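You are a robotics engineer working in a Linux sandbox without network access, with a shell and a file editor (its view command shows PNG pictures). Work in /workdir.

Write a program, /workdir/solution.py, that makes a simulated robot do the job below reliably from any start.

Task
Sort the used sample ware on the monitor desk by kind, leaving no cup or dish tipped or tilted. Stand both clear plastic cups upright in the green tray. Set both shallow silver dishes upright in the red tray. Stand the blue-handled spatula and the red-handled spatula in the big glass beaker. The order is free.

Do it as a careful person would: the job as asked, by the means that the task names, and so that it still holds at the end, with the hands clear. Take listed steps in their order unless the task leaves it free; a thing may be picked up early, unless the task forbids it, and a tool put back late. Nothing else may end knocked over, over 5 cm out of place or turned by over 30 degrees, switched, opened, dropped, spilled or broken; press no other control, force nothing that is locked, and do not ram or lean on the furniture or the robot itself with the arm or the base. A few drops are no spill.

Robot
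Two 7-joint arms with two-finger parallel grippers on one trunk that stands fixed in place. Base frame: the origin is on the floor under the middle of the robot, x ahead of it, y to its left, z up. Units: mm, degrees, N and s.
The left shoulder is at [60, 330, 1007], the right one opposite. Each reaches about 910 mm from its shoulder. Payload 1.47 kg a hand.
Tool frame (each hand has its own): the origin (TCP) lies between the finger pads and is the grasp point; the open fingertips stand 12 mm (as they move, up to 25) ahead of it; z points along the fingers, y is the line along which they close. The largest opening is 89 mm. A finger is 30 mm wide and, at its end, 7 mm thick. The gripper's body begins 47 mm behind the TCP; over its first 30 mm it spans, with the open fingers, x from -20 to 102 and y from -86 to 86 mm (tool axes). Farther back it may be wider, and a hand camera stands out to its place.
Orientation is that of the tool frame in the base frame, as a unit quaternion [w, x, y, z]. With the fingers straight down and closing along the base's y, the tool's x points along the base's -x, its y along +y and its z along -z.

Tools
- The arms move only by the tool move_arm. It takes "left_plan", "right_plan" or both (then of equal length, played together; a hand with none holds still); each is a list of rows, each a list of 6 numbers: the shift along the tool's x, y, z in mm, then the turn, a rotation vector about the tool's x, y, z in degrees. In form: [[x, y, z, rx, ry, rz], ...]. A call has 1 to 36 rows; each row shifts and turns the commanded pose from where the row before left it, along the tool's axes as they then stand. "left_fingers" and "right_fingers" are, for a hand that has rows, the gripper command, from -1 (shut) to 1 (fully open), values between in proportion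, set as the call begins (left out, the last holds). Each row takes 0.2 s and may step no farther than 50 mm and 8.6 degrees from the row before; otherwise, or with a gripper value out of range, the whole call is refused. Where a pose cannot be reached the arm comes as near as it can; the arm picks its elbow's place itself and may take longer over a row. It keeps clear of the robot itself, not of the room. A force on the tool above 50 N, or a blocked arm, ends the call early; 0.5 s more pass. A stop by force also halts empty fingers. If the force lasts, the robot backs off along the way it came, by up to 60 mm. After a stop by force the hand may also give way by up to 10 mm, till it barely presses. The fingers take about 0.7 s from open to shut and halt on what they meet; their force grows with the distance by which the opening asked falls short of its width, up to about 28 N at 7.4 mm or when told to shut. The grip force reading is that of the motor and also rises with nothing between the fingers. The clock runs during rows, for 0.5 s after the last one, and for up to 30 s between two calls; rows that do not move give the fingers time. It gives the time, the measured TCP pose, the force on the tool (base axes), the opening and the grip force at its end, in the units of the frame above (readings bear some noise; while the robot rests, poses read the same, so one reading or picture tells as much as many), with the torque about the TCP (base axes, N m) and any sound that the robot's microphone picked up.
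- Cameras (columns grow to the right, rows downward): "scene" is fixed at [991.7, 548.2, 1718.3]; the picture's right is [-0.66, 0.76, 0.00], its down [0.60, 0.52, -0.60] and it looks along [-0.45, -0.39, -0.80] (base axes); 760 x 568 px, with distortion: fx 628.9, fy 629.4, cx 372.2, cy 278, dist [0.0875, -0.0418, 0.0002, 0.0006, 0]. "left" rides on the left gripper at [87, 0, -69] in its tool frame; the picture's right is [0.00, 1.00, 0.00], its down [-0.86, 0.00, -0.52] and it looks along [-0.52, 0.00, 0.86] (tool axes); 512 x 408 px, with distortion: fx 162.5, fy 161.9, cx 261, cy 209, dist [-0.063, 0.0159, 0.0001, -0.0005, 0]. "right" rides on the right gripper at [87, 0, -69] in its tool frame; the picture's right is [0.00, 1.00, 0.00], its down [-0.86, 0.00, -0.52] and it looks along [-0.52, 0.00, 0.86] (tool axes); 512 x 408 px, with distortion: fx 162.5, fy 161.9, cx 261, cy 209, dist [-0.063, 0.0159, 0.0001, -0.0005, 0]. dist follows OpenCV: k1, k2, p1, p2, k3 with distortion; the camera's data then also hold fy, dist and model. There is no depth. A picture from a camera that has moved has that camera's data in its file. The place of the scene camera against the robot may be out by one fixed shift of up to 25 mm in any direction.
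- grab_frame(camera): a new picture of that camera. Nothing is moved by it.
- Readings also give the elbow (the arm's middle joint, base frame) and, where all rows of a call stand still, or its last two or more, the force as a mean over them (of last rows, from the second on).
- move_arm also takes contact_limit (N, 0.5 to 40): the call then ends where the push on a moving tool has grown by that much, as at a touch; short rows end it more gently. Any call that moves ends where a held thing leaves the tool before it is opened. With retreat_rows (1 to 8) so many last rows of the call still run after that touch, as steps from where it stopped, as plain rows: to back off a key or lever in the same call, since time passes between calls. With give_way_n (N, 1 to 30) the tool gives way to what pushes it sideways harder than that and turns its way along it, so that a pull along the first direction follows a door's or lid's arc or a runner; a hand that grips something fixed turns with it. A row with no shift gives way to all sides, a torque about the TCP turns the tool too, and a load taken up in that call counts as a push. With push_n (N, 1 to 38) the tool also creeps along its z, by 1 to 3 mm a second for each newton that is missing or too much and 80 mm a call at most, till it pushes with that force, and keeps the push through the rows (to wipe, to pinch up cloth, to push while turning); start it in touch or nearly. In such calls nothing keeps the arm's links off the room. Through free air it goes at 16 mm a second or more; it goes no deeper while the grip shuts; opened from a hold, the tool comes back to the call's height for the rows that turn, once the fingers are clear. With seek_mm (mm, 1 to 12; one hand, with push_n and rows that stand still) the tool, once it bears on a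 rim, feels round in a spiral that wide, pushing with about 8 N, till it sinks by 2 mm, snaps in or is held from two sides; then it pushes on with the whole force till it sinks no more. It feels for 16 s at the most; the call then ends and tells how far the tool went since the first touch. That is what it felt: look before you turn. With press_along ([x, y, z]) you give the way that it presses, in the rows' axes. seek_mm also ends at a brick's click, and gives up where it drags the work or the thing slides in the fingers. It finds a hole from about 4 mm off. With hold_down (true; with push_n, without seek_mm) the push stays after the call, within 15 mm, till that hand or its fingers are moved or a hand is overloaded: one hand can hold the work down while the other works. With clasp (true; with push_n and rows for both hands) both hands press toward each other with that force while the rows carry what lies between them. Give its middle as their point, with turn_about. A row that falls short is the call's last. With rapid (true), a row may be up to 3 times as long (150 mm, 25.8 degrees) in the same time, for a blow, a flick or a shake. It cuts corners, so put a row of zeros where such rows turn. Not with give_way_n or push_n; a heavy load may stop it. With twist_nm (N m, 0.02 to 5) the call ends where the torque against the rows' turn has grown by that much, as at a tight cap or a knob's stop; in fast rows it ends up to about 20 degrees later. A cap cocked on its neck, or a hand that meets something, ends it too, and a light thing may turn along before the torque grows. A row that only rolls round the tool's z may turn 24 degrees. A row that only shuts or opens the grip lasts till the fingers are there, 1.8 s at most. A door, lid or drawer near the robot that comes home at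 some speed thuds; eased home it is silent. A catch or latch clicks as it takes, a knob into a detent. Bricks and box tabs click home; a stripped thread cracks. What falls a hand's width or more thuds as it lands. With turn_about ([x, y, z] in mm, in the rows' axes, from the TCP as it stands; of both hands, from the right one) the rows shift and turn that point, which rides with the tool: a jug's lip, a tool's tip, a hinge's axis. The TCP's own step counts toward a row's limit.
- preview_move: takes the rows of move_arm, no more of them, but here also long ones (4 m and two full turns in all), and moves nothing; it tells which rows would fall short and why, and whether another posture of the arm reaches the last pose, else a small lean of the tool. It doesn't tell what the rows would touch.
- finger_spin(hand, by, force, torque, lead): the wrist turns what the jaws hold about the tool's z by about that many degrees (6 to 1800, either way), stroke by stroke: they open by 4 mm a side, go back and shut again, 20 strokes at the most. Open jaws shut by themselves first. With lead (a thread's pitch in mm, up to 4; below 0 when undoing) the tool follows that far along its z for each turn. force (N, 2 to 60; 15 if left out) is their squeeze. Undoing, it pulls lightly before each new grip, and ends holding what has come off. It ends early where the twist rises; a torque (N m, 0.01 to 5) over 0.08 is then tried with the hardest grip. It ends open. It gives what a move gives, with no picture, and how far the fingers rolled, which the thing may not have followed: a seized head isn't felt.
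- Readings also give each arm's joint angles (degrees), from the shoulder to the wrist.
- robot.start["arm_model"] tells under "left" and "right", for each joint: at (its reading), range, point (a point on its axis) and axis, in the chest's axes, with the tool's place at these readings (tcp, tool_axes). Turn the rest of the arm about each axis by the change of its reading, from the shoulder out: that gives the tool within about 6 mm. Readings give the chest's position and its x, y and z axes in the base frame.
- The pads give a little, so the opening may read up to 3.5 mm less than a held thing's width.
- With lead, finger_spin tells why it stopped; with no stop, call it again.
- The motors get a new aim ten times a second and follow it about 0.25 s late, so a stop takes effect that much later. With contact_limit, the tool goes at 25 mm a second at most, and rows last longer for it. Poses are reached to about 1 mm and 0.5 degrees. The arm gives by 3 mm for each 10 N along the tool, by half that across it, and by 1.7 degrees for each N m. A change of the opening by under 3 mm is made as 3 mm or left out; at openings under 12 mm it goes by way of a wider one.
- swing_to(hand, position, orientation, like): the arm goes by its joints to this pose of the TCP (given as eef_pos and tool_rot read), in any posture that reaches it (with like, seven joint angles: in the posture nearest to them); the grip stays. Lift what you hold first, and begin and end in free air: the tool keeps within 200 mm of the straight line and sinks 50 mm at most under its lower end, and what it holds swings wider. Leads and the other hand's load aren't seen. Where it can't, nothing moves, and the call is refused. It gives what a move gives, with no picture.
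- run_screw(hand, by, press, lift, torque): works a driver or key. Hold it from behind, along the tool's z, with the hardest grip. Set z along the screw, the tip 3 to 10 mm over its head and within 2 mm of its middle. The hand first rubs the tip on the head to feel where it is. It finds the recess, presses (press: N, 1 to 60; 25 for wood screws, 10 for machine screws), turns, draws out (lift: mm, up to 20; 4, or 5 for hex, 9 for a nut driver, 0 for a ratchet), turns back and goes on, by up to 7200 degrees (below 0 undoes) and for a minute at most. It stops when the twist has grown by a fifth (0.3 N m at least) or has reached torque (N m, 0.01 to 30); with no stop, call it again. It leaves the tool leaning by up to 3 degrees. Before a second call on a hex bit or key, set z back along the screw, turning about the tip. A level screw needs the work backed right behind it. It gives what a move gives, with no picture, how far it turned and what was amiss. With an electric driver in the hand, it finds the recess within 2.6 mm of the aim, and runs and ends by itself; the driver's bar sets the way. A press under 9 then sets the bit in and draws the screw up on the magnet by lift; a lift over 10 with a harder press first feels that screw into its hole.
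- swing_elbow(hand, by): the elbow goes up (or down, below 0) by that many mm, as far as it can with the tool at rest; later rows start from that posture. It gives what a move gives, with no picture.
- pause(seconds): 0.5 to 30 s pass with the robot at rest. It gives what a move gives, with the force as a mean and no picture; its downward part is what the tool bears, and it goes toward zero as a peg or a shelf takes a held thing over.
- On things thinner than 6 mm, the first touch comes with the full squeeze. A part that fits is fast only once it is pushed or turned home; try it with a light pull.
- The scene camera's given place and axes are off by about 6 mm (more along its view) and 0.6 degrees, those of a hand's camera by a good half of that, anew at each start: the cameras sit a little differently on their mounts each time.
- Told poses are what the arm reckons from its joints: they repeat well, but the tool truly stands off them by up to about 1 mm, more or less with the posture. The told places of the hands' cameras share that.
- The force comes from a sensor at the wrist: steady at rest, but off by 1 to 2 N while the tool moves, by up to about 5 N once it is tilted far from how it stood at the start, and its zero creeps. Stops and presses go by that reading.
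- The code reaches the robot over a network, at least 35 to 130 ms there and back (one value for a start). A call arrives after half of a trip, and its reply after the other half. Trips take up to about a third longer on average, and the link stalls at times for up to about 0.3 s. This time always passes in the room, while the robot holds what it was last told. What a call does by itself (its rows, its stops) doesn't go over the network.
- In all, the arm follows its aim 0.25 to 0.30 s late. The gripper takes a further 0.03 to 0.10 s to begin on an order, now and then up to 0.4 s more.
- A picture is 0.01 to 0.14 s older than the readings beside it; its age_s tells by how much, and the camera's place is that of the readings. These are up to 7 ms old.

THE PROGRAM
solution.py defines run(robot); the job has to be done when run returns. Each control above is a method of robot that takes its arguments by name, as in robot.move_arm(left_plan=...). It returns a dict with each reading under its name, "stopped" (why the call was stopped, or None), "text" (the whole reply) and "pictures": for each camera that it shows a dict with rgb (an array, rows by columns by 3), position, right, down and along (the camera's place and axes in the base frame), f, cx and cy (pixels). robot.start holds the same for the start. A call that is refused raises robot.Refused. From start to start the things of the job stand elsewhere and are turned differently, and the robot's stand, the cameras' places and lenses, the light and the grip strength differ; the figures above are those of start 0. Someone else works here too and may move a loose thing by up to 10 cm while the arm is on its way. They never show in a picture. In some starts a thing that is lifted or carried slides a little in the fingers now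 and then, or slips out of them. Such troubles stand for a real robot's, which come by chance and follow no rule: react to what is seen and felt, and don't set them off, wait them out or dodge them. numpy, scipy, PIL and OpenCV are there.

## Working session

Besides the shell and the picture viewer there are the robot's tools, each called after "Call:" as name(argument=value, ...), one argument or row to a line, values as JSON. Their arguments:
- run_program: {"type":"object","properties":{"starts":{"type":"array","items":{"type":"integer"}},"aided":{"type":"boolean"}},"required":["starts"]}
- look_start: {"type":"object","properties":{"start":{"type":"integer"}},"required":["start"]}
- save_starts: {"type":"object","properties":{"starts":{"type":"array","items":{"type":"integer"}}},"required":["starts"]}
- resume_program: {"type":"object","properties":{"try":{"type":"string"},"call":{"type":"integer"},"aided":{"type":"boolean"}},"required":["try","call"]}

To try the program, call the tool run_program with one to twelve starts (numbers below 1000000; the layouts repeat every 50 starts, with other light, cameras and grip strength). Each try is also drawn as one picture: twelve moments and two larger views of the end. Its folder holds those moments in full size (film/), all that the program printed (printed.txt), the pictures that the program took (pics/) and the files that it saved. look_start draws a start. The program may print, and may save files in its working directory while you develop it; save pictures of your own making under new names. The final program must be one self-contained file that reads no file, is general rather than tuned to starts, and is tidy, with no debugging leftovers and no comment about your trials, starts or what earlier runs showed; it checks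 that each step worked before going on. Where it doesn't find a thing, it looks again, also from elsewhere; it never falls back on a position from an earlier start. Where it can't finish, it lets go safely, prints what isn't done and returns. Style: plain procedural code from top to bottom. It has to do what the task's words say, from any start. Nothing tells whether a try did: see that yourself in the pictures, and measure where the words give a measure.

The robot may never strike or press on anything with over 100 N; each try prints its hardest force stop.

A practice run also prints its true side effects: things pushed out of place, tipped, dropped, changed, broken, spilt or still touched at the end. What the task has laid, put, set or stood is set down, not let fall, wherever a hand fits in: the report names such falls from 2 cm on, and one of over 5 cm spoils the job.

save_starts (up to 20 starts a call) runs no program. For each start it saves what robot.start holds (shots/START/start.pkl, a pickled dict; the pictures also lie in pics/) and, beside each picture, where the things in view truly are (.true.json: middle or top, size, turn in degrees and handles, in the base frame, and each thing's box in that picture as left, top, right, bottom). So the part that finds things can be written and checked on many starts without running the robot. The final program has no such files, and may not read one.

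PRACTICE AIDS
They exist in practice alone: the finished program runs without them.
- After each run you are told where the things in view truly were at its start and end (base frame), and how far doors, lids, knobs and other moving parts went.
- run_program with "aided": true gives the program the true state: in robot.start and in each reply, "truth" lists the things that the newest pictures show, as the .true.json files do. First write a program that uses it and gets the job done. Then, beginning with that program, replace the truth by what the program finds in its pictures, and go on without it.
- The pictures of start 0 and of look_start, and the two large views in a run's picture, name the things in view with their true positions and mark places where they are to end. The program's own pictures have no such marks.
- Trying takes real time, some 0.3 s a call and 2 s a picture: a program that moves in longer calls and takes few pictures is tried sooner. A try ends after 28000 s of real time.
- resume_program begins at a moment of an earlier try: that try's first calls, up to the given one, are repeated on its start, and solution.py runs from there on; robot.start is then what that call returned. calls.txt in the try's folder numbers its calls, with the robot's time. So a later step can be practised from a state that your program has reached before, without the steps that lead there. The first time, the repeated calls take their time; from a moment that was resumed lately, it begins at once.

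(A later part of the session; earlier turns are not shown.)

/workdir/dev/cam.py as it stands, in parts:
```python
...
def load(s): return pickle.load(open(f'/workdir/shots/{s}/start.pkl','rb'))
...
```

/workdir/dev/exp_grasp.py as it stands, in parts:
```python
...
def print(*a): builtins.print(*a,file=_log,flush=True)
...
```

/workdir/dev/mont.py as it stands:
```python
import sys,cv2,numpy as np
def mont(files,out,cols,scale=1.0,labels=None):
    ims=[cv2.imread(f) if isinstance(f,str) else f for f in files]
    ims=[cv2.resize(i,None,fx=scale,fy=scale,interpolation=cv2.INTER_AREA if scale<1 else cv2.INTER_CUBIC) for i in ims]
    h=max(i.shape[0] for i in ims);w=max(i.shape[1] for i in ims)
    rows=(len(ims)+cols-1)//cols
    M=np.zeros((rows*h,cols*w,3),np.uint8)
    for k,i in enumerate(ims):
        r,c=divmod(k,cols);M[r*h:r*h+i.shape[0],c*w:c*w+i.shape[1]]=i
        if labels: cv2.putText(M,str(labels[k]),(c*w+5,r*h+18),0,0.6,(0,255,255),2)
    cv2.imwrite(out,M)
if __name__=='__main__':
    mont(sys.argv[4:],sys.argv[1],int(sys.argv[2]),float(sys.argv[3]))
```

View /workdir/runs/011_start22/film.png

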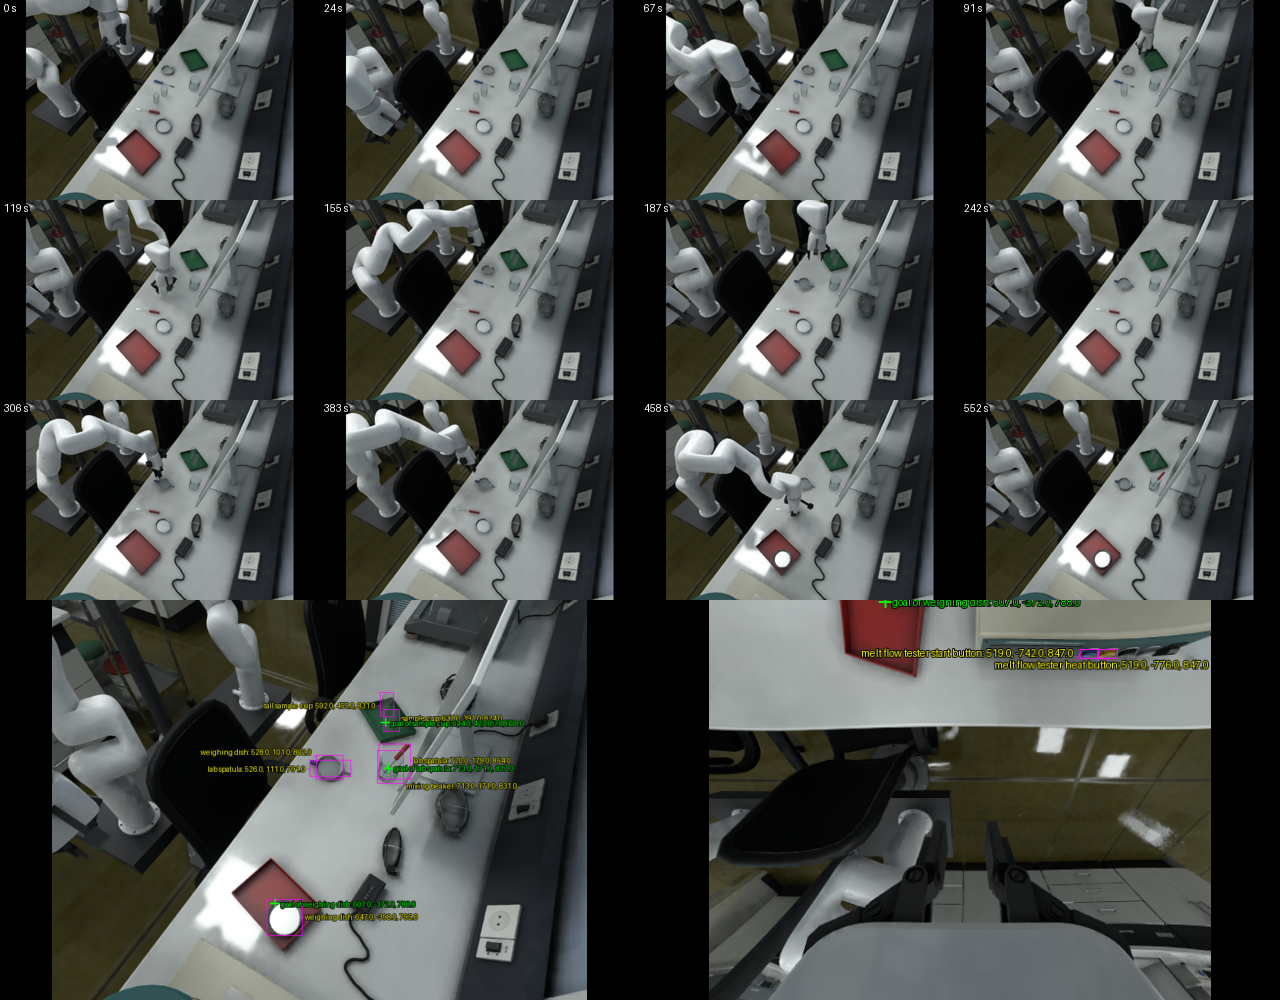

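```bash
cd /workdir/runs; for s in 13 15 16 17 18 19 20 21 23 24; do echo "== $s: $(grep -c '> survey' 011_start$s/log.txt) surveys, $(grep -c ' pic ' 011_start$s/log.txt) pics, $(tail -1 011_start$s/log.txt)"; grep "DOUBT\|False\|None\|SLID\|REFUSED\|blocked\|left the tool\|heard\|short[^ ]\| e[0-9][0-9]\| e[6-9]" 011_start$s/log.txt | grep -v "home=True doubt=False" | cut -c1-200; done
```

```text
== 13: 2 surveys, 58 pics, cpu 172
    ~ red spatula  MOVED 33 (794,425,890 l34) r0.52 e8
    ~ blue spatula  MOVED 18 (785,375,890 l34) r0.65 e7
== 15: 3 surveys, 71 pics, cpu 213
  #130 t295 move r [582, 168, 987] [42, 35, 7, 74, -23, 52, 44] gap 0.0 STOP 23 (right hand): the held thing left the tool; the commanded pose is n F[0.0, 0.4, -0.2] spat(546,212,791 y-158 t0)
 < carry right red spatula True None (1s)
< put red spatula home=False doubt=True (1s)
    ~ red spatula  MOVED 24 (507,214,890 l34) r0.57 e14
== 16: 2 surveys, 58 pics, cpu 182
== 17: 3 surveys, 71 pics, cpu 186
  #61 t123 move l [629, 333, 883]  gap 39.6 STOP 9 (left hand): the held thing left the tool; the commanded pose is now F[-0.1, 0.5, 0.2] cup(637,322,821 y149 t0)
 < carry left short cup True None (1s)
< put short cup home=False doubt=True (2s)
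    ~ red spatula  MOVED 18 (774,179,890 l34) r0.59 e6
    ~ blue spatula  MOVED 47 (752,106,890 l34) r0.47 e23
== 18: 2 surveys, 65 pics, cpu 217
< plan_pick red spatula True None (5s)
< plan_pick red spatula False right cost 2.5 z [ 16.   20.3 -96.6] x [59.9 75.8 25.9] (9s)
< plan_pick red spatula True None (4s)
< plan_pick red spatula False right cost 2.5 z [ 16.   20.3 -96.6] x [59.9 75.8 25.9] (7s)
< plan_pick red spatula True None (5s)
< plan_pick red spatula False right cost 2.5 z [   0.   -0. -100.] x [62.  78.5  0. ] (6s)
 > carry right red spatula False
 < carry right red spatula False [567.5 108.8 791. ] (1s)
< put red spatula home=False doubt=False (2s)
== 19: 3 surveys, 72 pics, cpu 226
< plan_pick red spatula True None (6s)
< plan_pick red spatula False right cost 1.8 z [ -6.5  49.6 -86.6] x [-11.3  85.9  50. ] (10s)
< plan_pick red spatula True None (7s)
< plan_pick red spatula False right cost 1.8 z [ -6.3  49.6 -86.6] x [-10.9  85.9  50. ] (10s)
    ~ blue spatula  MOVED 20 (765,347,890 l34) r0.78 e8
< plan_pick red spatula True None (6s)
< plan_pick red spatula False right cost 1.6 z [ -6.3  49.6 -86.6] x [-10.9  85.9  50. ] (8s)
 > carry right red spatula False
  #156 t366 move r [591, -73, 848] [12, 29, 6, 103, 36, 50, -104] gap 0.0 STOP 6 (right hand): the held thing left the tool; the commanded pose is no F[-0.4, 0.4, 0.2] spat(590,-38,791 y97 t0)
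 < carry right red spatula False None (1s)
< put red spatula home=False doubt=True (1s)
== 20: 2 surveys, 58 pics, cpu 181
== 21: 2 surveys, 61 pics, cpu 208
< take second dish False (2s)
== 23: 4 surveys, 86 pics, cpu 215
    ~ first dish  MOVED 54 (532,230,792 l0) r0.66 e20
< take first dish False (1s)
< take first dish False (1s)
 #143 t313 move l [506, -22, 850]  gap 0.0 STOP 2 (left hand): the held thing left the tool; the commanded pose is now F[0.3, -0.1, 0.0] 
< put blue spatula home=False doubt=True (0s)
  #184 t387 move l [546, 115, 881] [26, 30, 1, 89, -7, 78, -18] gap 0.0 STOP 9 (left hand): the held thing left the tool; the commanded pose is now F[0.2, 0.3, 0.9] spat(563,54,791 y-41 t0)
 < carry left blue spatula True None (1s)
< put blue spatula home=False doubt=True (1s)
    ~ red spatula  MOVED 17 (798,240,890 l34) r0.65 e12
    ~ blue spatula  MOVED 56 (790,303,890 l34) r0.46 e15
< plan_pick blue spatula True None (0s)
< plan_pick blue spatula False None (0s)
== 24: 4 surveys, 96 pics, cpu 344
 #3 t4 swin r [380, -442, 1162] [-10, -24, -6, 108, -2, 96, -58] gap 88.8 STOP hand): the arm was blocked (upper arm on something outside); the comma F[-0.4, -0.2, 0.2] 
 #5 t6 swin r [377, -449, 1161] [-12, -24, -6, 108, -2, 96, -55] gap 88.8 STOP hand): the arm was blocked (upper arm on something outside); the comma F[0.1, -0.1, -0.1] 
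  #39 t80 move l [640, -19, 896] [28, 38, 3, 78, 2, 55, -23] gap 30.7 STOP 6 (left hand): the held thing left the tool; the commanded pose is now F[0.4, -0.3, -0.1] tall(647,-37,804 y140 t87)
 < carry left tall cup True None (1s)
< put tall cup home=False doubt=True (2s)
< plan_pick tall cup True None (3s)
< plan_pick tall cup False None (3s)
     ~ SLID first dish 7 lean 7
 < carry right first dish True None (1s)
< take second dish False (2s)
< take second dish False (1s)
    ~ red spatula  MOVED 17 (682,261,890 l34) r0.65 e8
    ~ blue spatula  MOVED 40 (656,328,890 l34) r0.49 e16
 < carry right tall cup True None (1s)
  #219 t504 move r [561, 162, 880] [-7, 54, 55, 97, 42, 22, -107] gap 37.7 STOP 10 (right hand): the arm was blocked (upper arm on something outside); F[0.6, 0.6, -0.5] tall(561,164,863 y-144 t25)
 < carry right tall cup True None (1s)
  #221 t506 move r [561, 163, 882] [-7, 54, 56, 97, 43, 22, -108] gap 37.7 STOP 3 (right hand): the arm was blocked (upper arm on something outside);  F[0.7, 0.4, -0.4] tall(562,165,865 y-144 t25)
 < carry right tall cup True None (1s)
  #223 t508 move r [561, 162, 882] [-7, 54, 56, 97, 43, 22, -108] gap 37.7 STOP 3 (right hand): the arm was blocked (upper arm on something outside);  F[0.6, 0.5, -0.4] 
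 < carry right tall cup True None (1s)
 > carry right tall cup False
  #225 t511 move r [563, 162, 882]  gap 37.7 STOP 2 (right hand): the arm was blocked (upper arm on something outside);  F[0.5, 0.4, -0.4] tall(564,164,866 y-144 t25)
 < carry right tall cup False None (1s)
 > carry right tall cup False
  #227 t513 move r [563, 162, 882]  gap 37.7 STOP 2 (right hand): the arm was blocked (upper arm on something outside);  F[0.3, 0.5, -0.4] 
 < carry right tall cup False None (1s)
 > carry right tall cup False
  #229 t516 move r [564, 161, 882]  gap 37.7 STOP 2 (right hand): the arm was blocked (upper arm on something outside);  F[0.5, 0.4, -0.4] tall(565,162,865 y-144 t26)
 < carry right tall cup False None (1s)
 #230 t516 move r [565, 160, 882] [-7, 54, 56, 97, 42, 21, -109] gap 37.7 STOP 3 (right hand): the arm was blocked (upper arm on something outside);  F[0.6, 0.5, -0.3] 
    ~ red spatula  MOVED 68 (670,254,890 l34) r0.54 e16
< put tall cup home=False doubt=True (9s)
    ~ red spatula  MOVED 54 (671,261,890 l34) r0.58 e9
```

```bash
cd /workdir; python - <<'EOF'
import pickle,json,glob
seen=set()
for s in (22,24,13):
    D=pickle.load(open(f'runs/011_start{s}/pics.pkl','rb'))
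    for p in D['pics']:
        for t in p['truth'] or []:
            if 'chair' in t['name'] and (s,t['name']) not in seen: seen.add((s,t['name']));print(s,t)
print(D['start']['arm_model']['right'])
EOF
cat dev/furn.py | head -30; ls runs/011_start22/film
```

```text
22 {'name': 'near chair seat', 'centre': [412.0, -95.0, 508.0], 'moves': 'turns', 'axis': [0.0, 0.0, 1.0], 'pivot': [481.0, -84.0, 400.0], 'now': 1.2, 'shut_open': [0.0, 360.0]}
24 {'name': 'near chair seat', 'centre': [415.0, -101.0, 508.0], 'moves': 'turns', 'axis': [0.0, 0.0, 1.0], 'pivot': [484.0, -91.0, 400.0], 'now': 3.6, 'shut_open': [0.0, 360.0]}
13 {'name': 'near chair seat', 'centre': [435.0, -40.0, 508.0], 'moves': 'turns', 'axis': [0.0, 0.0, 1.0], 'pivot': [505.0, -35.0, 400.0], 'now': -0.0, 'shut_open': [0.0, 360.0]}
{'at': [44.39, -13.48, -5.86, 108.73, -1.36, 84.66, -141.19], 'range': [[-175.0, 175.0], [-116.0, 118.0], [-175.0, 175.0], [-3.0, 181.0], [-175.0, 175.0], [-95.0, 178.0], [-175.0, 175.0]], 'point': [[60.0, -330.0, 0.0], [60.0, -330.0, 0.0], [11.2, -377.8, 284.9], [51.3, -346.1, 297.1], [323.7, -129.2, 342.5], [323.7, -129.2, 342.5], [383.0, -81.6, 245.5]], 'axis': [[0.0, 0.0, 1.0], [-0.6996, 0.7146, 0.0], [-0.1665, -0.163, 0.9725], [-0.6249, 0.7803, 0.0238], [0.7758, 0.6241, -0.0927], [-0.6268, 0.7792, 0.0002], [0.0001, 0.0003, -1.0]], 'slides': [False, False, False, False, False, False, False], 'tcp': [383.0, -81.5, 95.7], 'tool_axes': [[-1.0, -0.0002, -0.0001], [-0.0002, 1.0, 0.0003], [0.0001, 0.0003, -1.0]]}
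import sys; sys.path.insert(0,'dev')
from vis0 import *
from cam import line
from mont import mont
cal=pickle.load(open('dev/calib.pkl','rb'))
V=[]
for s in (0,2,3,5,6,7,8,11):
    for p in pickle.load(open(f'runs/005_start{s}/pics.pkl','rb'))[:8]:
        v=shifted(make_view(p['pic']),cal[(s,p['cam'])]);v['right'],v['down'],v['along']=v['axes'];V.append(v)
def sc(segs):
    P,T=lines(segs);a=b=0
    for v in V:
        s,ok,_,_=sample(v,P[None],T[None]);w=np.linalg.norm(P-v['position'],axis=1)<600;a+=(s*w).sum();b+=(ok*w).sum()
    return a/(b+20)
from scipy.ndimage import maximum_filter
def scan(name,f,A,B):
    S=np.array([[sc(f(a,b)) for b in B] for a in A]);pk=np.argwhere((S==maximum_filter(S,3))&(S>0.55*S.max()))
    print(name,sorted([(round(float(S[i,j]),2),float(A[i]),float(B[j])) for i,j in pk],reverse=True)[:5])
scan('edge x',lambda a,b:[([a,-500,785],[a,600,785],40)],np.arange(440,462,1.),[0])
scan('tester side y,z',lambda a,b:[([600,a,b],[800,a,b],12)],np.arange(-560,-480,3.),np.arange(782,930,4.))
scan('tester front x,z',lambda a,b:[([a,-560,b],[a,-720,b],10)],np.arange(550,600,3.),np.arange(782,930,4.))
scan('plate front x,z',lambda a,b:[([a,300,b],[a,470,b],10)],np.arange(815,860,2.),np.arange(783,800,3.))
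scan('plate side y',lambda a,b:[([850,a,b],[920,a,b],6)],np.arange(220,560,2.),[790])
scan('bezel x,z',lambda a,b:[([a,40,b],[a,730,b],30)],np.arange(815,860,3.),np.arange(880,950,3.))
00_0s.png
01_24s.png
02_67s.png
03_91s.png
04_119s.png
05_155s.png
06_187s.png
07_242s.png
08_306s.png
09_383s.png
10_458s.png
11_552s.png
```

```bash
cd /workdir; ls; ls dev dev/src; wc -l dev/src/*; cat dev/build.sh; cat dev/src/p1_head.py
```

```text
dev
pics
runs
shots
solution.py
start0
dev:
base.py
build.sh
calib.pkl
cam.py
exp_grasp.py
exp_head.py
fitdims.py
furn.py
layouts.py
m0.png
m1.png
mont.py
plantest.py
src
vis0.py
vt.py
z.png

dev/src:
hooks.py
p1_head.py
p2_vision.py
p3_plan.py
p4_act.py
truthlook.py
   68 dev/src/hooks.py
  204 dev/src/p1_head.py
  350 dev/src/p2_vision.py
  247 dev/src/p3_plan.py
  211 dev/src/p4_act.py
   21 dev/src/truthlook.py
 1101 total
#!/bin/bash
# build.sh truth|dev|final
cd /workdir/dev/src
PT=$(sed -n '/^def poses_from_truth/,$p' ../layouts.py)
case $1 in
 truth) (cat p1_head.py p3_plan.py truthlook.py p4_act.py; echo "$PT"; cat hooks.py) > /workdir/solution.py;;
 dev) (cat p1_head.py p2_vision.py p3_plan.py p4_act.py; echo "$PT"; cat hooks.py) > /workdir/solution.py;;
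 final) cat p1_head.py p2_vision.py p3_plan.py p4_act.py > /workdir/solution.py;;
esac
python -m py_compile /workdir/solution.py && wc -l /workdir/solution.py; rm -rf /workdir/__pycache__
"""Sort the sample ware: cups into the green tray, dishes into the red tray, spatulas into the beaker.

Things are found by matching their outlines and colours to the hand cameras' pictures. Every grasp,
carry and set-down is chosen against a model of the desk, and looked at again before and after.
Units are mm and degrees. A pose is a 4 x 4 matrix; most functions take whole arrays of them.
"""
from types import SimpleNamespace

import cv2
import numpy as np
from numpy.linalg import inv, norm
from scipy.spatial.transform import Rotation

X, Y, Z = np.eye(3)
DOWN = np.diag([1.0, -1.0, -1.0, 1.0])
SIDE = {"left": 1, "right": -1}
DESK = 785.0
DESK_EDGE = 441.0

# Round things are stacks of cones along their z axis: (from z, to z, radius there, radius there).
CONES = {
    "short cup": [(0, 72, 19.2, 24)],
    "tall cup": [(0, 85, 16, 20)],
    "dish": [(0, 15, 39, 44)],
    "beaker": [(0, 92, 31.5, 36)],
    "spatula": [(0, 28, 6.5, 6.5), (28, 85, 1.6, 1.6), (85, 150, 6.6, 6.6)],
}
# How much each cone's edges count in a picture: near and far half of its top, of its foot, its flanks.
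EDGES = {
    "short cup": [(0.5, 1, 0.8, 0, 1)],
    "tall cup": [(0.5, 1, 0.8, 0, 1)],
    "dish": [(1, 1, 0, 0.7, 0)],
    "beaker": [(0.5, 1, 0.8, 0, 1)],
    "spatula": [(0, 0, 0, 0, 0.4), (0, 0, 0, 0, 0.5), (0.4, 0.4, 0.4, 0.4, 1)],
}
TRAY_HALF = np.array([98.5, 68.5])
TRAY_HEIGHT = 22.0
FLOOR = {"tray": 3.0, "beaker": 6.0}

# Name, kind, colour and where it belongs.
THINGS = [
    ("green tray", "tray", "green", None),
    ("red tray", "tray", "red", None),
    ("beaker", "beaker", None, None),
    ("tall cup", "tall cup", None, "green tray"),
    ("short cup", "short cup", None, "green tray"),
    ("first dish", "dish", None, "red tray"),
    ("second dish", "dish", None, "red tray"),
    ("red spatula", "spatula", "red", "beaker"),
    ("blue spatula", "spatula", "blue", "beaker"),
]

# Finger gaps: to come in with, to ask for, the least and most that mean "held", and to let go with.
GAPS = {
    "short cup": (78, 40, 41, 52, 68),
    "tall cup": (70, 32, 33, 44, 60),
    "dish": (22, 0, 1.8, 11, 15),
    "spatula": (36, 0, 8, 19, 30),
}

# Boxes round the furniture (low corner, high corner), before the room's shift against the robot.
FURNITURE = np.array([
    [[820, -15, 885], [1100, 785, 1400]],      # monitor
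    [[835, -400, 700], [1100, 800, 825]],      # its foot and the cables
    [[555, -1000, 700], [1100, -482, 920]],    # base of the melt flow tester
    [[660, -1000, 700], [1100, -580, 1500]],   # its tower
    [[150, -270, 0], [258, 190, 1045]],        # top of the chair's back
    [[150, -290, 0], [310, 210, 900]],         # its lower part
    [[150, 590, 0], [345, 1100, 1055]],        # second chair
], float)

# Edges of the furniture by which that shift is found: desk, monitor foot, screen and tester.
LANDMARKS = [
    [(441, -500, 785), (441, 50, 785)], [(441, 50, 785), (441, 600, 785)],
    [(849, 290, 792), (849, 480, 792)], [(852, 270, 790), (920, 270, 790)], [(852, 500, 790), (920, 500, 790)],
    [(600, -491, 797), (780, -491, 797)],
]

# Lead of a colour over the other two at which a pixel begins to count, and counts fully.
COLOURS = {"red": (0.10, 0.25), "green": (0.04, 0.10), "blue": (0.08, 0.20)}
BODY_ROW = 318

# Scores: below GONE a thing is not there, above SEEN it is, above SURE no better place is sought.
# FAINT will do after a second survey. One view alone has to score MOVED to show a thing at a new place.
GONE, FAINT, SEEN, SURE = 0.2, 0.27, 0.36, 0.5
MOVED = {"tray": 0.42, "spatula": 0.42, "beaker": 0.38, "dish": 0.45, "tall cup": 0.5, "short cup": 0.5}
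WORK_AREA = np.array([[435, -560, 0], [850, 740, 0]])

# Where the left hand looks from (x, y, z, heading, tilt), mirrored for the right; then where it looks again.
VIEWPOINTS = [
    [(470, 440, 1020, 0, 25), (600, 330, 1000, 80, 0), (560, 170, 1000, -70, 10), (480, 40, 1020, -20, 25)],
    [(520, 480, 1000, 30, 10), (600, 300, 990, -20, 10), (500, 200, 990, 20, 0), (600, 20, 1000, -50, 10)],
]

HOVER = 110.0
CARRY_HEIGHTS = (38.0, 65.0, 120.0, 170.0)
# Sideways bows of a route: how far, and how late along it.
BOWS = [(0, 1)] + [(side * far, late) for side in (1, -1) for far, late in ((60, 1), (130, 1), (90, 0.6), (90, 2.5))]
SPATULA_LEAN = 18.0
MOST_TRIES = 8


# ---------------------------------------------------------------- poses and the arms' joints

def shift(offset):
    """Poses that move by the given offsets."""
    offset = np.asarray(offset, float)
    pose = np.tile(np.eye(4), offset.shape[:-1] + (1, 1))
    pose[..., :3, 3] = offset
    return pose


def turn(axis, degrees):
    """Poses that turn about an axis through the origin."""
    vector = np.asarray(degrees, float)[..., None] * axis
    pose = shift(np.zeros_like(vector))
    matrix = Rotation.from_rotvec(vector.reshape(-1, 3), degrees=True).as_matrix()
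    pose[..., :3, :3] = matrix.reshape(vector.shape + (3,))
    return pose


def along(axis, distances):
    """Poses that move along an axis."""
    return shift(np.asarray(distances, float)[..., None] * axis)


def carried(pose, points):
    """Where the poses put the points."""
    return points @ np.swapaxes(pose[..., :3, :3], -1, -2) + pose[..., None, :3, 3]


def lean_of(pose):
    """Angle between a pose's z axis and the vertical."""
    return np.degrees(np.arccos(np.clip(pose[..., 2, 2], -1, 1)))


def grid(xs, ys, zs):
    """All points with these coordinates."""
    return np.stack(np.meshgrid(xs, ys, zs, indexing="ij"), -1).reshape(-1, 3).astype(float)


def best_apart(points, merit, spacing, count):
    """Indices of the few points of highest positive merit that keep a spacing from each other."""
    chosen = []
    while len(chosen) < count and merit.max() > 0:
        chosen.append(merit.argmax())
        merit = np.where(norm(points - points[chosen[-1]], axis=1) < spacing, 0, merit)
    return chosen


def facing_down(position, heading, tilt):
    """Tool pose with the fingers down; camera and tilt point toward the heading."""
    return shift(position) @ turn(Z, heading) @ turn(Y, -tilt) @ DOWN


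def read_arm(start, hand):
    """The arm's joint axes and tool in the base frame, at the joint angles `at`."""
    model = {key: np.array(value, float) for key, value in start["arm_model"][hand].items()}
    chest = np.array(start["chest position"], float)
    tool = shift(chest + model["tcp"])
    tool[:3, :3] = model["tool_axes"].T
    return SimpleNamespace(side=SIDE[hand], at=model["at"], limits=model["range"].T, tool=tool,
                           points=chest + model["point"],
                           axes=model["axis"] / norm(model["axis"], axis=1, keepdims=True))


def forward(arm, joints):
    """Tool poses for rows of joint angles, with a point on and the direction of each joint's axis."""
    chain = shift(np.zeros((len(joints), 3)))
    points, axes = [], []
    for point, axis, angle in zip(arm.points, arm.axes, (joints - arm.at).T):
        points.append(chain[:, :3, :3] @ point + chain[:, :3, 3])
        axes.append(chain[:, :3, :3] @ axis)
        chain = chain @ (shift(point) @ turn(axis, angle) @ shift(-point))
    return chain @ arm.tool, np.stack(points, 1), np.stack(axes, 1)


def solve(arm, tools, joints, rounds, elbow_pull=0.0):
    """Joint angles for the tool poses by least motion from `joints`, and the miss that is left."""
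    for _ in range(rounds):
        now, points, axes = forward(arm, joints)
        miss = np.c_[(tools - now)[:, :3, 3] / 300,
                     np.cross(now[:, :3, :3], tools[:, :3, :3], axis=1).sum(2) / 2]
        effect = np.concatenate([np.cross(axes, now[:, None, :3, 3] - points) / 300, axes], 2)
        pull = -elbow_pull * np.radians(joints) * (np.arange(7) == 2)
        wanted = miss[..., None] - effect.transpose(0, 2, 1) @ pull[..., None]
        weights = np.linalg.solve(effect.transpose(0, 2, 1) @ effect + 1e-3 * np.eye(6), wanted)
        step = pull + (effect @ weights)[..., 0]
        step /= np.maximum(1, np.abs(step).max(1, keepdims=True) / 0.4)
        joints = np.clip(joints + np.degrees(step), *arm.limits)
    return joints, norm((tools - now)[:, :3] * [300, 300, 300, 1], axis=(1, 2))


def posture(arm, tools):
    """Elbow-up joint angles for the tool poses."""
    reach = tools[:, :3, 3] - arm.points[0]
    bearing = np.degrees(np.arctan2(reach[:, 1], reach[:, 0]))
    heading = np.degrees(np.arctan2(tools[:, 1, 0], tools[:, 0, 0]))
    joints = np.tile([0.0, 0, 0, 100, 0, 80, 0], (len(tools), 1))
    joints[:, 0] = -arm.side * bearing
    joints[:, 6] = arm.side * ((heading - bearing + 180) % 360 - 180)
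    return solve(arm, tools, solve(arm, tools, joints, 16, 0.2)[0], 4)[0]
```

```bash
cd /workdir; cat dev/src/p2_vision.py
```

```text
# ---------------------------------------------------------------- matching models to pictures

def pixels(view, points):
    """Picture columns and rows of points, and the points in the camera's frame."""
    seen = (points - view.camera[:3, 3]).astype(np.float32) @ view.camera[:3, :3].astype(np.float32)
    depth = np.maximum(seen[..., 2], 1)
    x, y = seen[..., 0] / depth, seen[..., 1] / depth
    square = np.minimum(x * x + y * y, 9)
    bend = 1 + square * (view.k1 + square * view.k2)
    return x * bend * view.fx + view.cx, y * bend * view.fy + view.cy, seen


def edge_field(rgb):
    """Edges as doubled directions, scaled so that faint ones count nearly as much as strong ones."""
    grey = np.log(cv2.GaussianBlur(rgb @ np.float32([0.3, 0.5, 0.2]), (0, 0), 0.8) + 25)
    tint = np.log(cv2.GaussianBlur(rgb, (0, 0), 1.2) + 25)
    field, energy = 0, 0
    for layer in (grey, 0.6 * (tint[..., 0] - tint[..., 1]), 0.4 * (tint[..., 2] - tint[..., 1])):
        slope = cv2.Scharr(layer, cv2.CV_32F, 1, 0) + 1j * cv2.Scharr(layer, cv2.CV_32F, 0, 1)
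        field, energy = field + slope * slope, energy + np.abs(slope) ** 2
    grain = np.median(energy[grey > np.percentile(grey, 65)])
    field = field / (0.5 * energy + cv2.GaussianBlur(energy, (0, 0), 2.0) + 5 * grain + 1e-3)
    return np.dstack([field.real, field.imag]).astype(np.float32)


def colour_maps(rgb):
    """How surely each pixel is red, green or blue. The gripper's grey body gives the white point."""
    white = np.median(rgb[355:400, 200:320], axis=(0, 1)) + 5
    balanced = cv2.GaussianBlur(rgb, (0, 0), 0.8) * (white.mean() / white)
    maps = {}
    for i, (name, (low, high)) in enumerate(COLOURS.items()):
        lead = (balanced[..., i] - np.delete(balanced, i, 2).max(2)) / (balanced.max(2) + 25)
        maps[name] = np.clip((lead - low) / (high - low), 0, 1).astype(np.float32)
    return maps


def blot_out(view, points):
    """Mark the part of the picture that these points span as hidden."""
    columns, rows, _ = pixels(view, points)
    hull = cv2.convexHull(np.c_[columns, rows].clip(-2000, 2000).round().astype(np.int32))
    cv2.fillConvexPoly(view.open, hull, 0)
    cv2.polylines(view.open, [hull], True, 0, 5)


def take_view(cell, hand):
    """A picture from the hand's camera, prepared for matching."""
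    picture = cell.robot.grab_frame(camera=hand)["pictures"][hand]
    rgb = picture["rgb"].astype(np.float32)
    told = shift(picture["position"])
    told[:3, :3] = np.transpose([picture["right"], picture["down"], picture["along"]])
    view = SimpleNamespace(hand=hand, told=told, camera=told @ cell.mounts[hand], colours=colour_maps(rgb),
                           fx=float(picture["f"]), fy=float(picture["fy"]), cx=float(picture["cx"]),
                           cy=float(picture["cy"]), k1=float(picture["dist"][0]), k2=float(picture["dist"][1]))
    view.open = 1 - cv2.erode(np.float32(rgb.min(2) > 243), np.ones((7, 7)))
    view.open[:2] = view.open[BODY_ROW:] = view.open[:, :2] = view.open[:, -2:] = 0
    spheres = hand_spheres(cell.reading[hand + "_finger_gap"])
    for x, y, z, radius in spheres[spheres[:, 3] < 10]:
        corners = [x, y, z] + radius * grid([-1, 1], [-1, 1], [-1, 1])
        blot_out(view, carried(tool_pose(cell, hand), np.r_[corners, corners + [0, np.sign(y) * 4, -14]]))
    fine = edge_field(rgb)
    view.edges = {"fine": fine, "coarse": 1.6 * cv2.GaussianBlur(fine, (0, 0), 1.8)}
    return view


def line_points(ends):
    """Points and directions along straight lines, given by their two ends."""
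    ends = np.array(ends, float)
    share = (np.arange(8)[:, None] + 0.5) / 8
    points = ends[:, :1] + share * (ends[:, 1:] - ends[:, :1])
    return points.reshape(-1, 3), np.repeat(ends[:, 1] - ends[:, 0], 8, 0)


def outline(kind, eyes):
    """Points, directions and weights of the edges that a thing shows to eyes given in its frame."""
    if kind == "room":
        return *line_points(LANDMARKS), np.ones((len(eyes), 8 * len(LANDMARKS)))
    if kind == "tray":
        corners = np.array([[1, 1], [1, -1], [-1, -1], [-1, 1], [1, 1]]) * TRAY_HALF
        points, directions = line_points([[(*a, z), (*b, z)] for z in (TRAY_HEIGHT, 1)
                                          for a, b in zip(corners, corners[1:])])
        outward = np.cross(Z, directions)
        facing = eyes @ outward.T > (points * outward).sum(1)
        return points, directions, np.where(points[:, 2] > 1, np.where(facing, 0.3, 1), facing)
    parts = []
    bearing = np.arctan2(eyes[:, 1:2], eyes[:, :1])
    for (z0, z1, r0, r1), (top_near, top_far, foot_near, foot_far, flank) in zip(CONES[kind], EDGES[kind]):
        slope = (r1 - r0) / (z1 - z0)
        front = np.arccos(np.clip((r0 + slope * (eyes[:, 2:] - z0)) / norm(eyes[:, :2] + 1e-6, axis=1)[:, None], -1, 1))
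        ring = np.linspace(-np.pi, np.pi, 2 * int(3 + r1 / 3), endpoint=False)
        for z, radius, near, far in ((z1, r1, top_near, top_far), (z0, r0, foot_near, foot_far)):
            if near + far > 0:
                x, y = np.cos(bearing + ring), np.sin(bearing + ring)
                parts.append((radius * x, radius * y, z, -y, x, 0, np.where(np.abs(ring) < front, near, far)))
        if flank > 0:
            share = np.tile(np.arange(0.5, 7) / 7, 2)
            angle = bearing + front * np.repeat([1, -1], 7)
            x, y, radius = np.cos(angle), np.sin(angle), r0 + share * (r1 - r0)
            parts.append((radius * x, radius * y, z0 + share * (z1 - z0), slope * x, slope * y, 1,
                          flank * np.sin(front)))
    table = np.concatenate([np.stack(np.broadcast_arrays(*part), -1) for part in parts], 1)
    return table[..., :3], table[..., 3:6], table[..., 6]


def paint_points(kind):
    """Points that bear a thing's colour, and points just beside it that do not."""
    if kind == "tray":
        rim = line_points([[(-90, y, 20), (90, y, 20)] for y in (-62, 62)]
                          + [[(x, -60, 20), (x, 60, 20)] for x in (-92, 92)])[0]
        return rim, rim * [1.4, 1.6, 0]
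    handle = grid([0], [0], np.linspace(90, 145, 6))
    return handle, np.r_[handle[1::2] + 17 * Y, handle[1::2] - 17 * Y, [[0, 0, 72], [0, 0, 165]]]


def lookup(image, columns, rows):
    """Values of an image between its pixels; zero outside it."""
    return cv2.remap(image, columns, rows, cv2.INTER_LINEAR)


def evidence(view, thing, poses, level):
    """For each pose: how well the visible part of the thing fits the picture, and its share."""
    eyes = ((view.camera[:3, 3] - poses[:, None, :3, 3]) @ poses[:, :3, :3])[:, 0]
    points, directions, weights = outline(thing.kind, eyes)
    columns, rows, seen = pixels(view, carried(poses, points))
    along_edge = directions @ (np.swapaxes(poses[:, :3, :3], 1, 2) @ view.camera[:3, :3])
    slant = along_edge[..., :2] * seen[..., 2:] - seen[..., :2] * along_edge[..., 2:]
    x, y, field = slant[..., 0], slant[..., 1], lookup(view.edges[level], columns, rows)
    agreement = (field[..., 0] * (y * y - x * x) - field[..., 1] * 2 * x * y) / (x * x + y * y + 1e-6)
    visible = weights * lookup(view.open, columns, rows)
    fit = (agreement * visible).sum(1) / (visible.sum(1) + 1e-6)
    share = visible.sum(1) / weights.sum(1)
    if thing.colour:
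        means = []
        for points in paint_points(thing.kind):
            columns, rows, _ = pixels(view, carried(poses, points))
            visible = lookup(view.open, columns, rows)
            painted = lookup(view.colours[thing.colour], columns, rows) * visible
            means.append(painted.sum(1) / (visible.sum(1) + 0.5))
            share = np.minimum(share, 1.5 * visible.mean(1))
        fit = 0.7 * fit + 0.7 * (means[0] - means[1]) - 0.27
    return fit, share


def middle(thing, poses):
    """Where the middle of the thing, or of a spatula's handle, lies in these poses."""
    height = np.mean(CONES[thing.kind][-1][:2]) if thing.kind in CONES else 0
    return poses[..., :3, 3] + poses[..., :3, 2] * height


def score(views, thing, poses, level="fine"):
    """How well each pose fits the views together. Near views count most; unseen poses score nothing."""
    total, weight = np.zeros(len(poses)), np.full(len(poses), 0.12)
    centres = middle(thing, poses)
    for view in views:
        seen = (centres - view.camera[:3, 3]) @ view.camera[:3, :3]
        reach = norm(seen, axis=1)
        within = np.flatnonzero((reach < 650) & (seen[:, 2] > 0.25 * reach) | (thing.kind == "room"))
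        for first in range(0, len(within), 4000):
            some = within[first:first + 4000]
            fit, share = evidence(view, thing, poses[some], level)
            trust = share ** 2 * (1 if thing.kind == "room" else np.minimum(1, (330 / reach[some]) ** 2))
            total[some] += trust * fit
            weight[some] += trust
    return total / weight


def polish(rate, pose, pivot, freedoms, sizes, reluctance=0.0):
    """Climb to the best-rated pose near this one, by shifts (X, Y, Z) and turns about the pivot frame."""
    steps = np.stack(np.meshgrid(*[[0, -1, 1]] * len(freedoms)), -1).reshape(-1, len(freedoms))
    best = np.zeros(len(freedoms))
    for size in sizes:
        for _ in range(3):
            amounts = best + size * steps
            change = amounts @ freedoms
            poses = pivot @ shift(change[:, :3]) @ turn(change[:, 3:], 1.0) @ inv(pivot) @ pose
            ratings = rate(poses)
            choice = np.argmax(ratings - reluctance * norm(amounts, axis=1))
            best = amounts[choice]
            if choice == 0:
                break
    return poses[choice], ratings[choice]


def refit(views, thing, pose, sizes=(2, 1, 0.4), level="fine"):
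    """Polish the pose of a thing that rests on the desk, in a tray or in the beaker."""
    freedoms = np.eye(6)[[0, 1, 5] if thing.kind == "tray" or lean_of(pose) > 5 else [0, 1]]
    return polish(lambda poses: score(views, thing, poses, level), pose, shift(middle(thing, pose)),
                  freedoms * [1, 1, 1, 1, 1, 0.7], sizes, 0.002)


def floor_at(cell, points):
    """Height of the desk, or of a tray's floor, under the points."""
    floor = np.full(len(points), DESK)
    for tray in cell.things:
        if tray.kind == "tray" and tray.pose is not None:
            floor[(np.abs(carried(inv(tray.pose), points)[:, :2]) < TRAY_HALF).all(1)] += FLOOR["tray"]
    return floor


def stances(thing):
    """The ways in which a thing may rest over the origin. A cup whose stance is known keeps it."""
    if thing.kind == "tray":
        return [turn(Z, np.arange(0, 180, 10))]
    if thing.kind == "spatula":
        return [turn(Z, np.arange(0, 360, 10)) @ along(Z, 6) @ turn(Y, 90) @ along(Z, -117)]
    _, height, r0, r1 = CONES[thing.kind][0]
    tipped = along(Z, (r0 + r1) / 2) @ turn(Y, 90 - np.degrees((r1 - r0) / height)) @ along(Z, -height / 2)
    ways = [np.eye(4)[None]] + [turn(Z, np.arange(0, 360, 10)) @ tipped] * ("cup" in thing.kind)
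    return ways if thing.pose is None else [ways[-1 if lean_of(thing.pose) > 60 else 0]]


def candidates(cell, views, thing, low, high):
    """Arrays of poses in which the thing might be, within a rectangle of the desk."""
    nearest = min(view.camera[2, 3] for view in views) - DESK
    step = np.clip(nearest / 45, 3.5, 6) * (2 if thing.kind == "tray" else 1)
    spots = grid(np.arange(low[0], high[0], step), np.arange(low[1], high[1], step), [DESK])
    if thing.kind != "tray":
        spots[:, 2] = floor_at(cell, spots)
    if thing.colour:
        probes = 6 * Z + grid([-1, 0, 1], [-1, 0, 1], [0]) * (55 if thing.kind == "tray" else 2)
        spots = spots[sum(lookup(view.colours[thing.colour], *pixels(view, spots[:, None] + probes)[:2]).mean(1)
                          for view in views) > 0.2]
    else:
        for other in cell.things:
            if other is not thing and other.pose is not None and not other.colour:
                spots = spots[norm((spots - middle(other, other.pose))[:, :2], axis=1) > 15 + CONES[other.kind][0][2]]
    if thing.kind == "spatula" and thing.home.pose is not None:
        for foot in (-31, -10):
            on_rim = shift([foot, 0, 7]) @ turn(Y, np.degrees(np.arctan2(26 - foot, 85)))
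            yield thing.home.pose @ turn(Z, np.arange(0, 360, 4)) @ on_rim
    for stance in stances(thing):
        yield (shift(spots)[:, None] @ stance).reshape(-1, 4, 4)


def search(cell, views, thing, low, high, level="fine"):
    """The best pose of the thing within a rectangle of the desk, and its score."""
    found = [(None, 0.0)]
    for poses in candidates(cell, views, thing, low, high):
        if len(poses) == 0 or found[0][1] > SURE:
            continue
        ratings = score(views, thing, poses, "coarse")
        places = np.c_[middle(thing, poses), 25 * poses[:, :3, 2]]
        for i in best_apart(places, ratings - 0.5 * ratings.max(), 15, 5):
            pose, rating = refit(views, thing, poses[i], (3, 1.5), "coarse")
            found.append(refit(views, thing, pose) if level == "fine" else (pose, rating))
        found.sort(key=lambda match: -match[1])
    return found[0]


def calibrate(cell, views):
    """Correct each camera's place on its hand, and the things' poses, till the views agree."""
    known = [thing for thing in cell.things if thing.pose is not None]
    for level, size in (("coarse", 2), ("coarse", 1), ("fine", 1), ("fine", 0.5), ("fine", 0.5)):
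        for hand in SIDE:
            own = [view for view in views if view.hand == hand]

            def rate(mounts):
                return sum((score([view], thing, view.camera @ inv(view.told @ mounts) @ thing.pose, level)
                            for view in own for thing in known), np.zeros(len(mounts)))

            cell.mounts[hand] = polish(rate, cell.mounts[hand], np.eye(4), np.eye(6)[:3], (size, size / 2))[0]
            for view in own:
                view.camera = view.told @ cell.mounts[hand]
        for thing in known:
            thing.pose = refit(views, thing, thing.pose, (size, size / 2), level)[0]


def find_room(cell, views):
    """Find how the desk and its furniture are shifted against the robot."""
    room = SimpleNamespace(kind="room", colour=None)
    poses = shift(grid(np.arange(-120, 121, 4), np.arange(-200, 201, 4), [0]))
    cell.room = poses[score(views, room, poses, "coarse").argmax(), :3, 3]


def find_things(cell, views, level, least):
    """Confirm each thing where it was last seen, or else search the whole desk for it."""
    for thing in cell.things:
        if thing.pose is not None:
            pose, rating = refit(views, thing, thing.pose)
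            if rating < SURE:
                centre = middle(thing, pose)
                pose, rating = max((pose, rating), search(cell, views, thing, centre - 40, centre + 40),
                                   key=lambda match: match[1])
            thing.pose = pose if rating > least else None
    for thing in cell.things:
        if thing.pose is None:
            pose, rating = search(cell, views, thing, cell.room + WORK_AREA[0], cell.room + WORK_AREA[1], level)
            thing.pose = pose if rating > least else None
        thing.views, thing.in_doubt = views, False


def track(cell, view, thing):
    """Update a thing from a new view: refine its pose, follow it if it was moved, or doubt it."""
    centre = middle(thing, thing.pose)
    distance = norm(centre - view.camera[:3, 3])
    if distance > 380 or evidence(view, thing, thing.pose[None], "fine")[1] < 0.5:
        return
    pose, rating = refit([view], thing, thing.pose)
    if rating < SURE or thing.in_doubt:
        reach = 125 if rating < 0.3 or thing.kind == "tray" else 35
        moved, better = search(cell, [view], thing, centre - reach, centre + reach)
        if better > MOVED[thing.kind] and (thing.in_doubt or better > rating + 0.12):
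            pose, rating = moved, better
    thing.in_doubt = rating < (SEEN if thing.in_doubt else GONE)
    if rating > SEEN:
        gain = rating - score([view], thing, thing.pose[None])[0]
        if not thing.views or apart(pose, thing.pose) > 4 + distance / 45 and gain > 0.15:
            thing.pose, thing.views = pose, []
        thing.views = thing.views[-9:] + [view]
        thing.pose = refit(thing.views, thing, thing.pose)[0]


def track_held(view, thing, tool):
    """Note where the held thing has clearly slid between the fingers, and hide it from the view."""
    thing.pose = tool @ inv(thing.grasp)
    freedoms = np.eye(6)[[0, 2, 4, 3] if thing.kind == "dish" else [0, 2, 4]]
    pose, rating = polish(lambda poses: score([view], thing, poses), thing.pose,
                          tool @ along(Z, 15), freedoms, (4, 2, 1), 0.012)
    if rating > max(SURE, score([view], thing, thing.pose[None])[0] + 0.2) and apart(pose, thing.pose) > 7:
        thing.pose, thing.grasp = pose, inv(pose) @ tool
    blot_out(view, carried(thing.pose, skin_points(thing.kind)))


def look(cell, hand, held=None):
    """Take a picture and bring all that it shows up to date."""
    view = take_view(cell, hand)
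    if held is not None:
        track_held(view, held, tool_pose(cell, hand))
    for thing in cell.things:
        if thing is not held and thing.pose is not None:
            track(cell, view, thing)


def survey(cell):
    """Look over the whole desk with both hands, and again from elsewhere if a thing is missing."""
    views = []
    for viewpoints, least in zip(VIEWPOINTS, (SEEN, FAINT)):
        for hand, arm in cell.arms.items():
            for x, y, z, heading, tilt in viewpoints:
                tool = facing_down([x, arm.side * y, z], arm.side * heading, tilt)
                bring(cell, hand, posture(arm, tool[None])[0])
                views.append(take_view(cell, hand))
        if all(thing.pose is None for thing in cell.things):
            find_room(cell, views)
            find_things(cell, views, "coarse", least)
            calibrate(cell, views)
        find_things(cell, views, "fine", least)
        if all(thing.pose is not None for thing in cell.things):
            return
```

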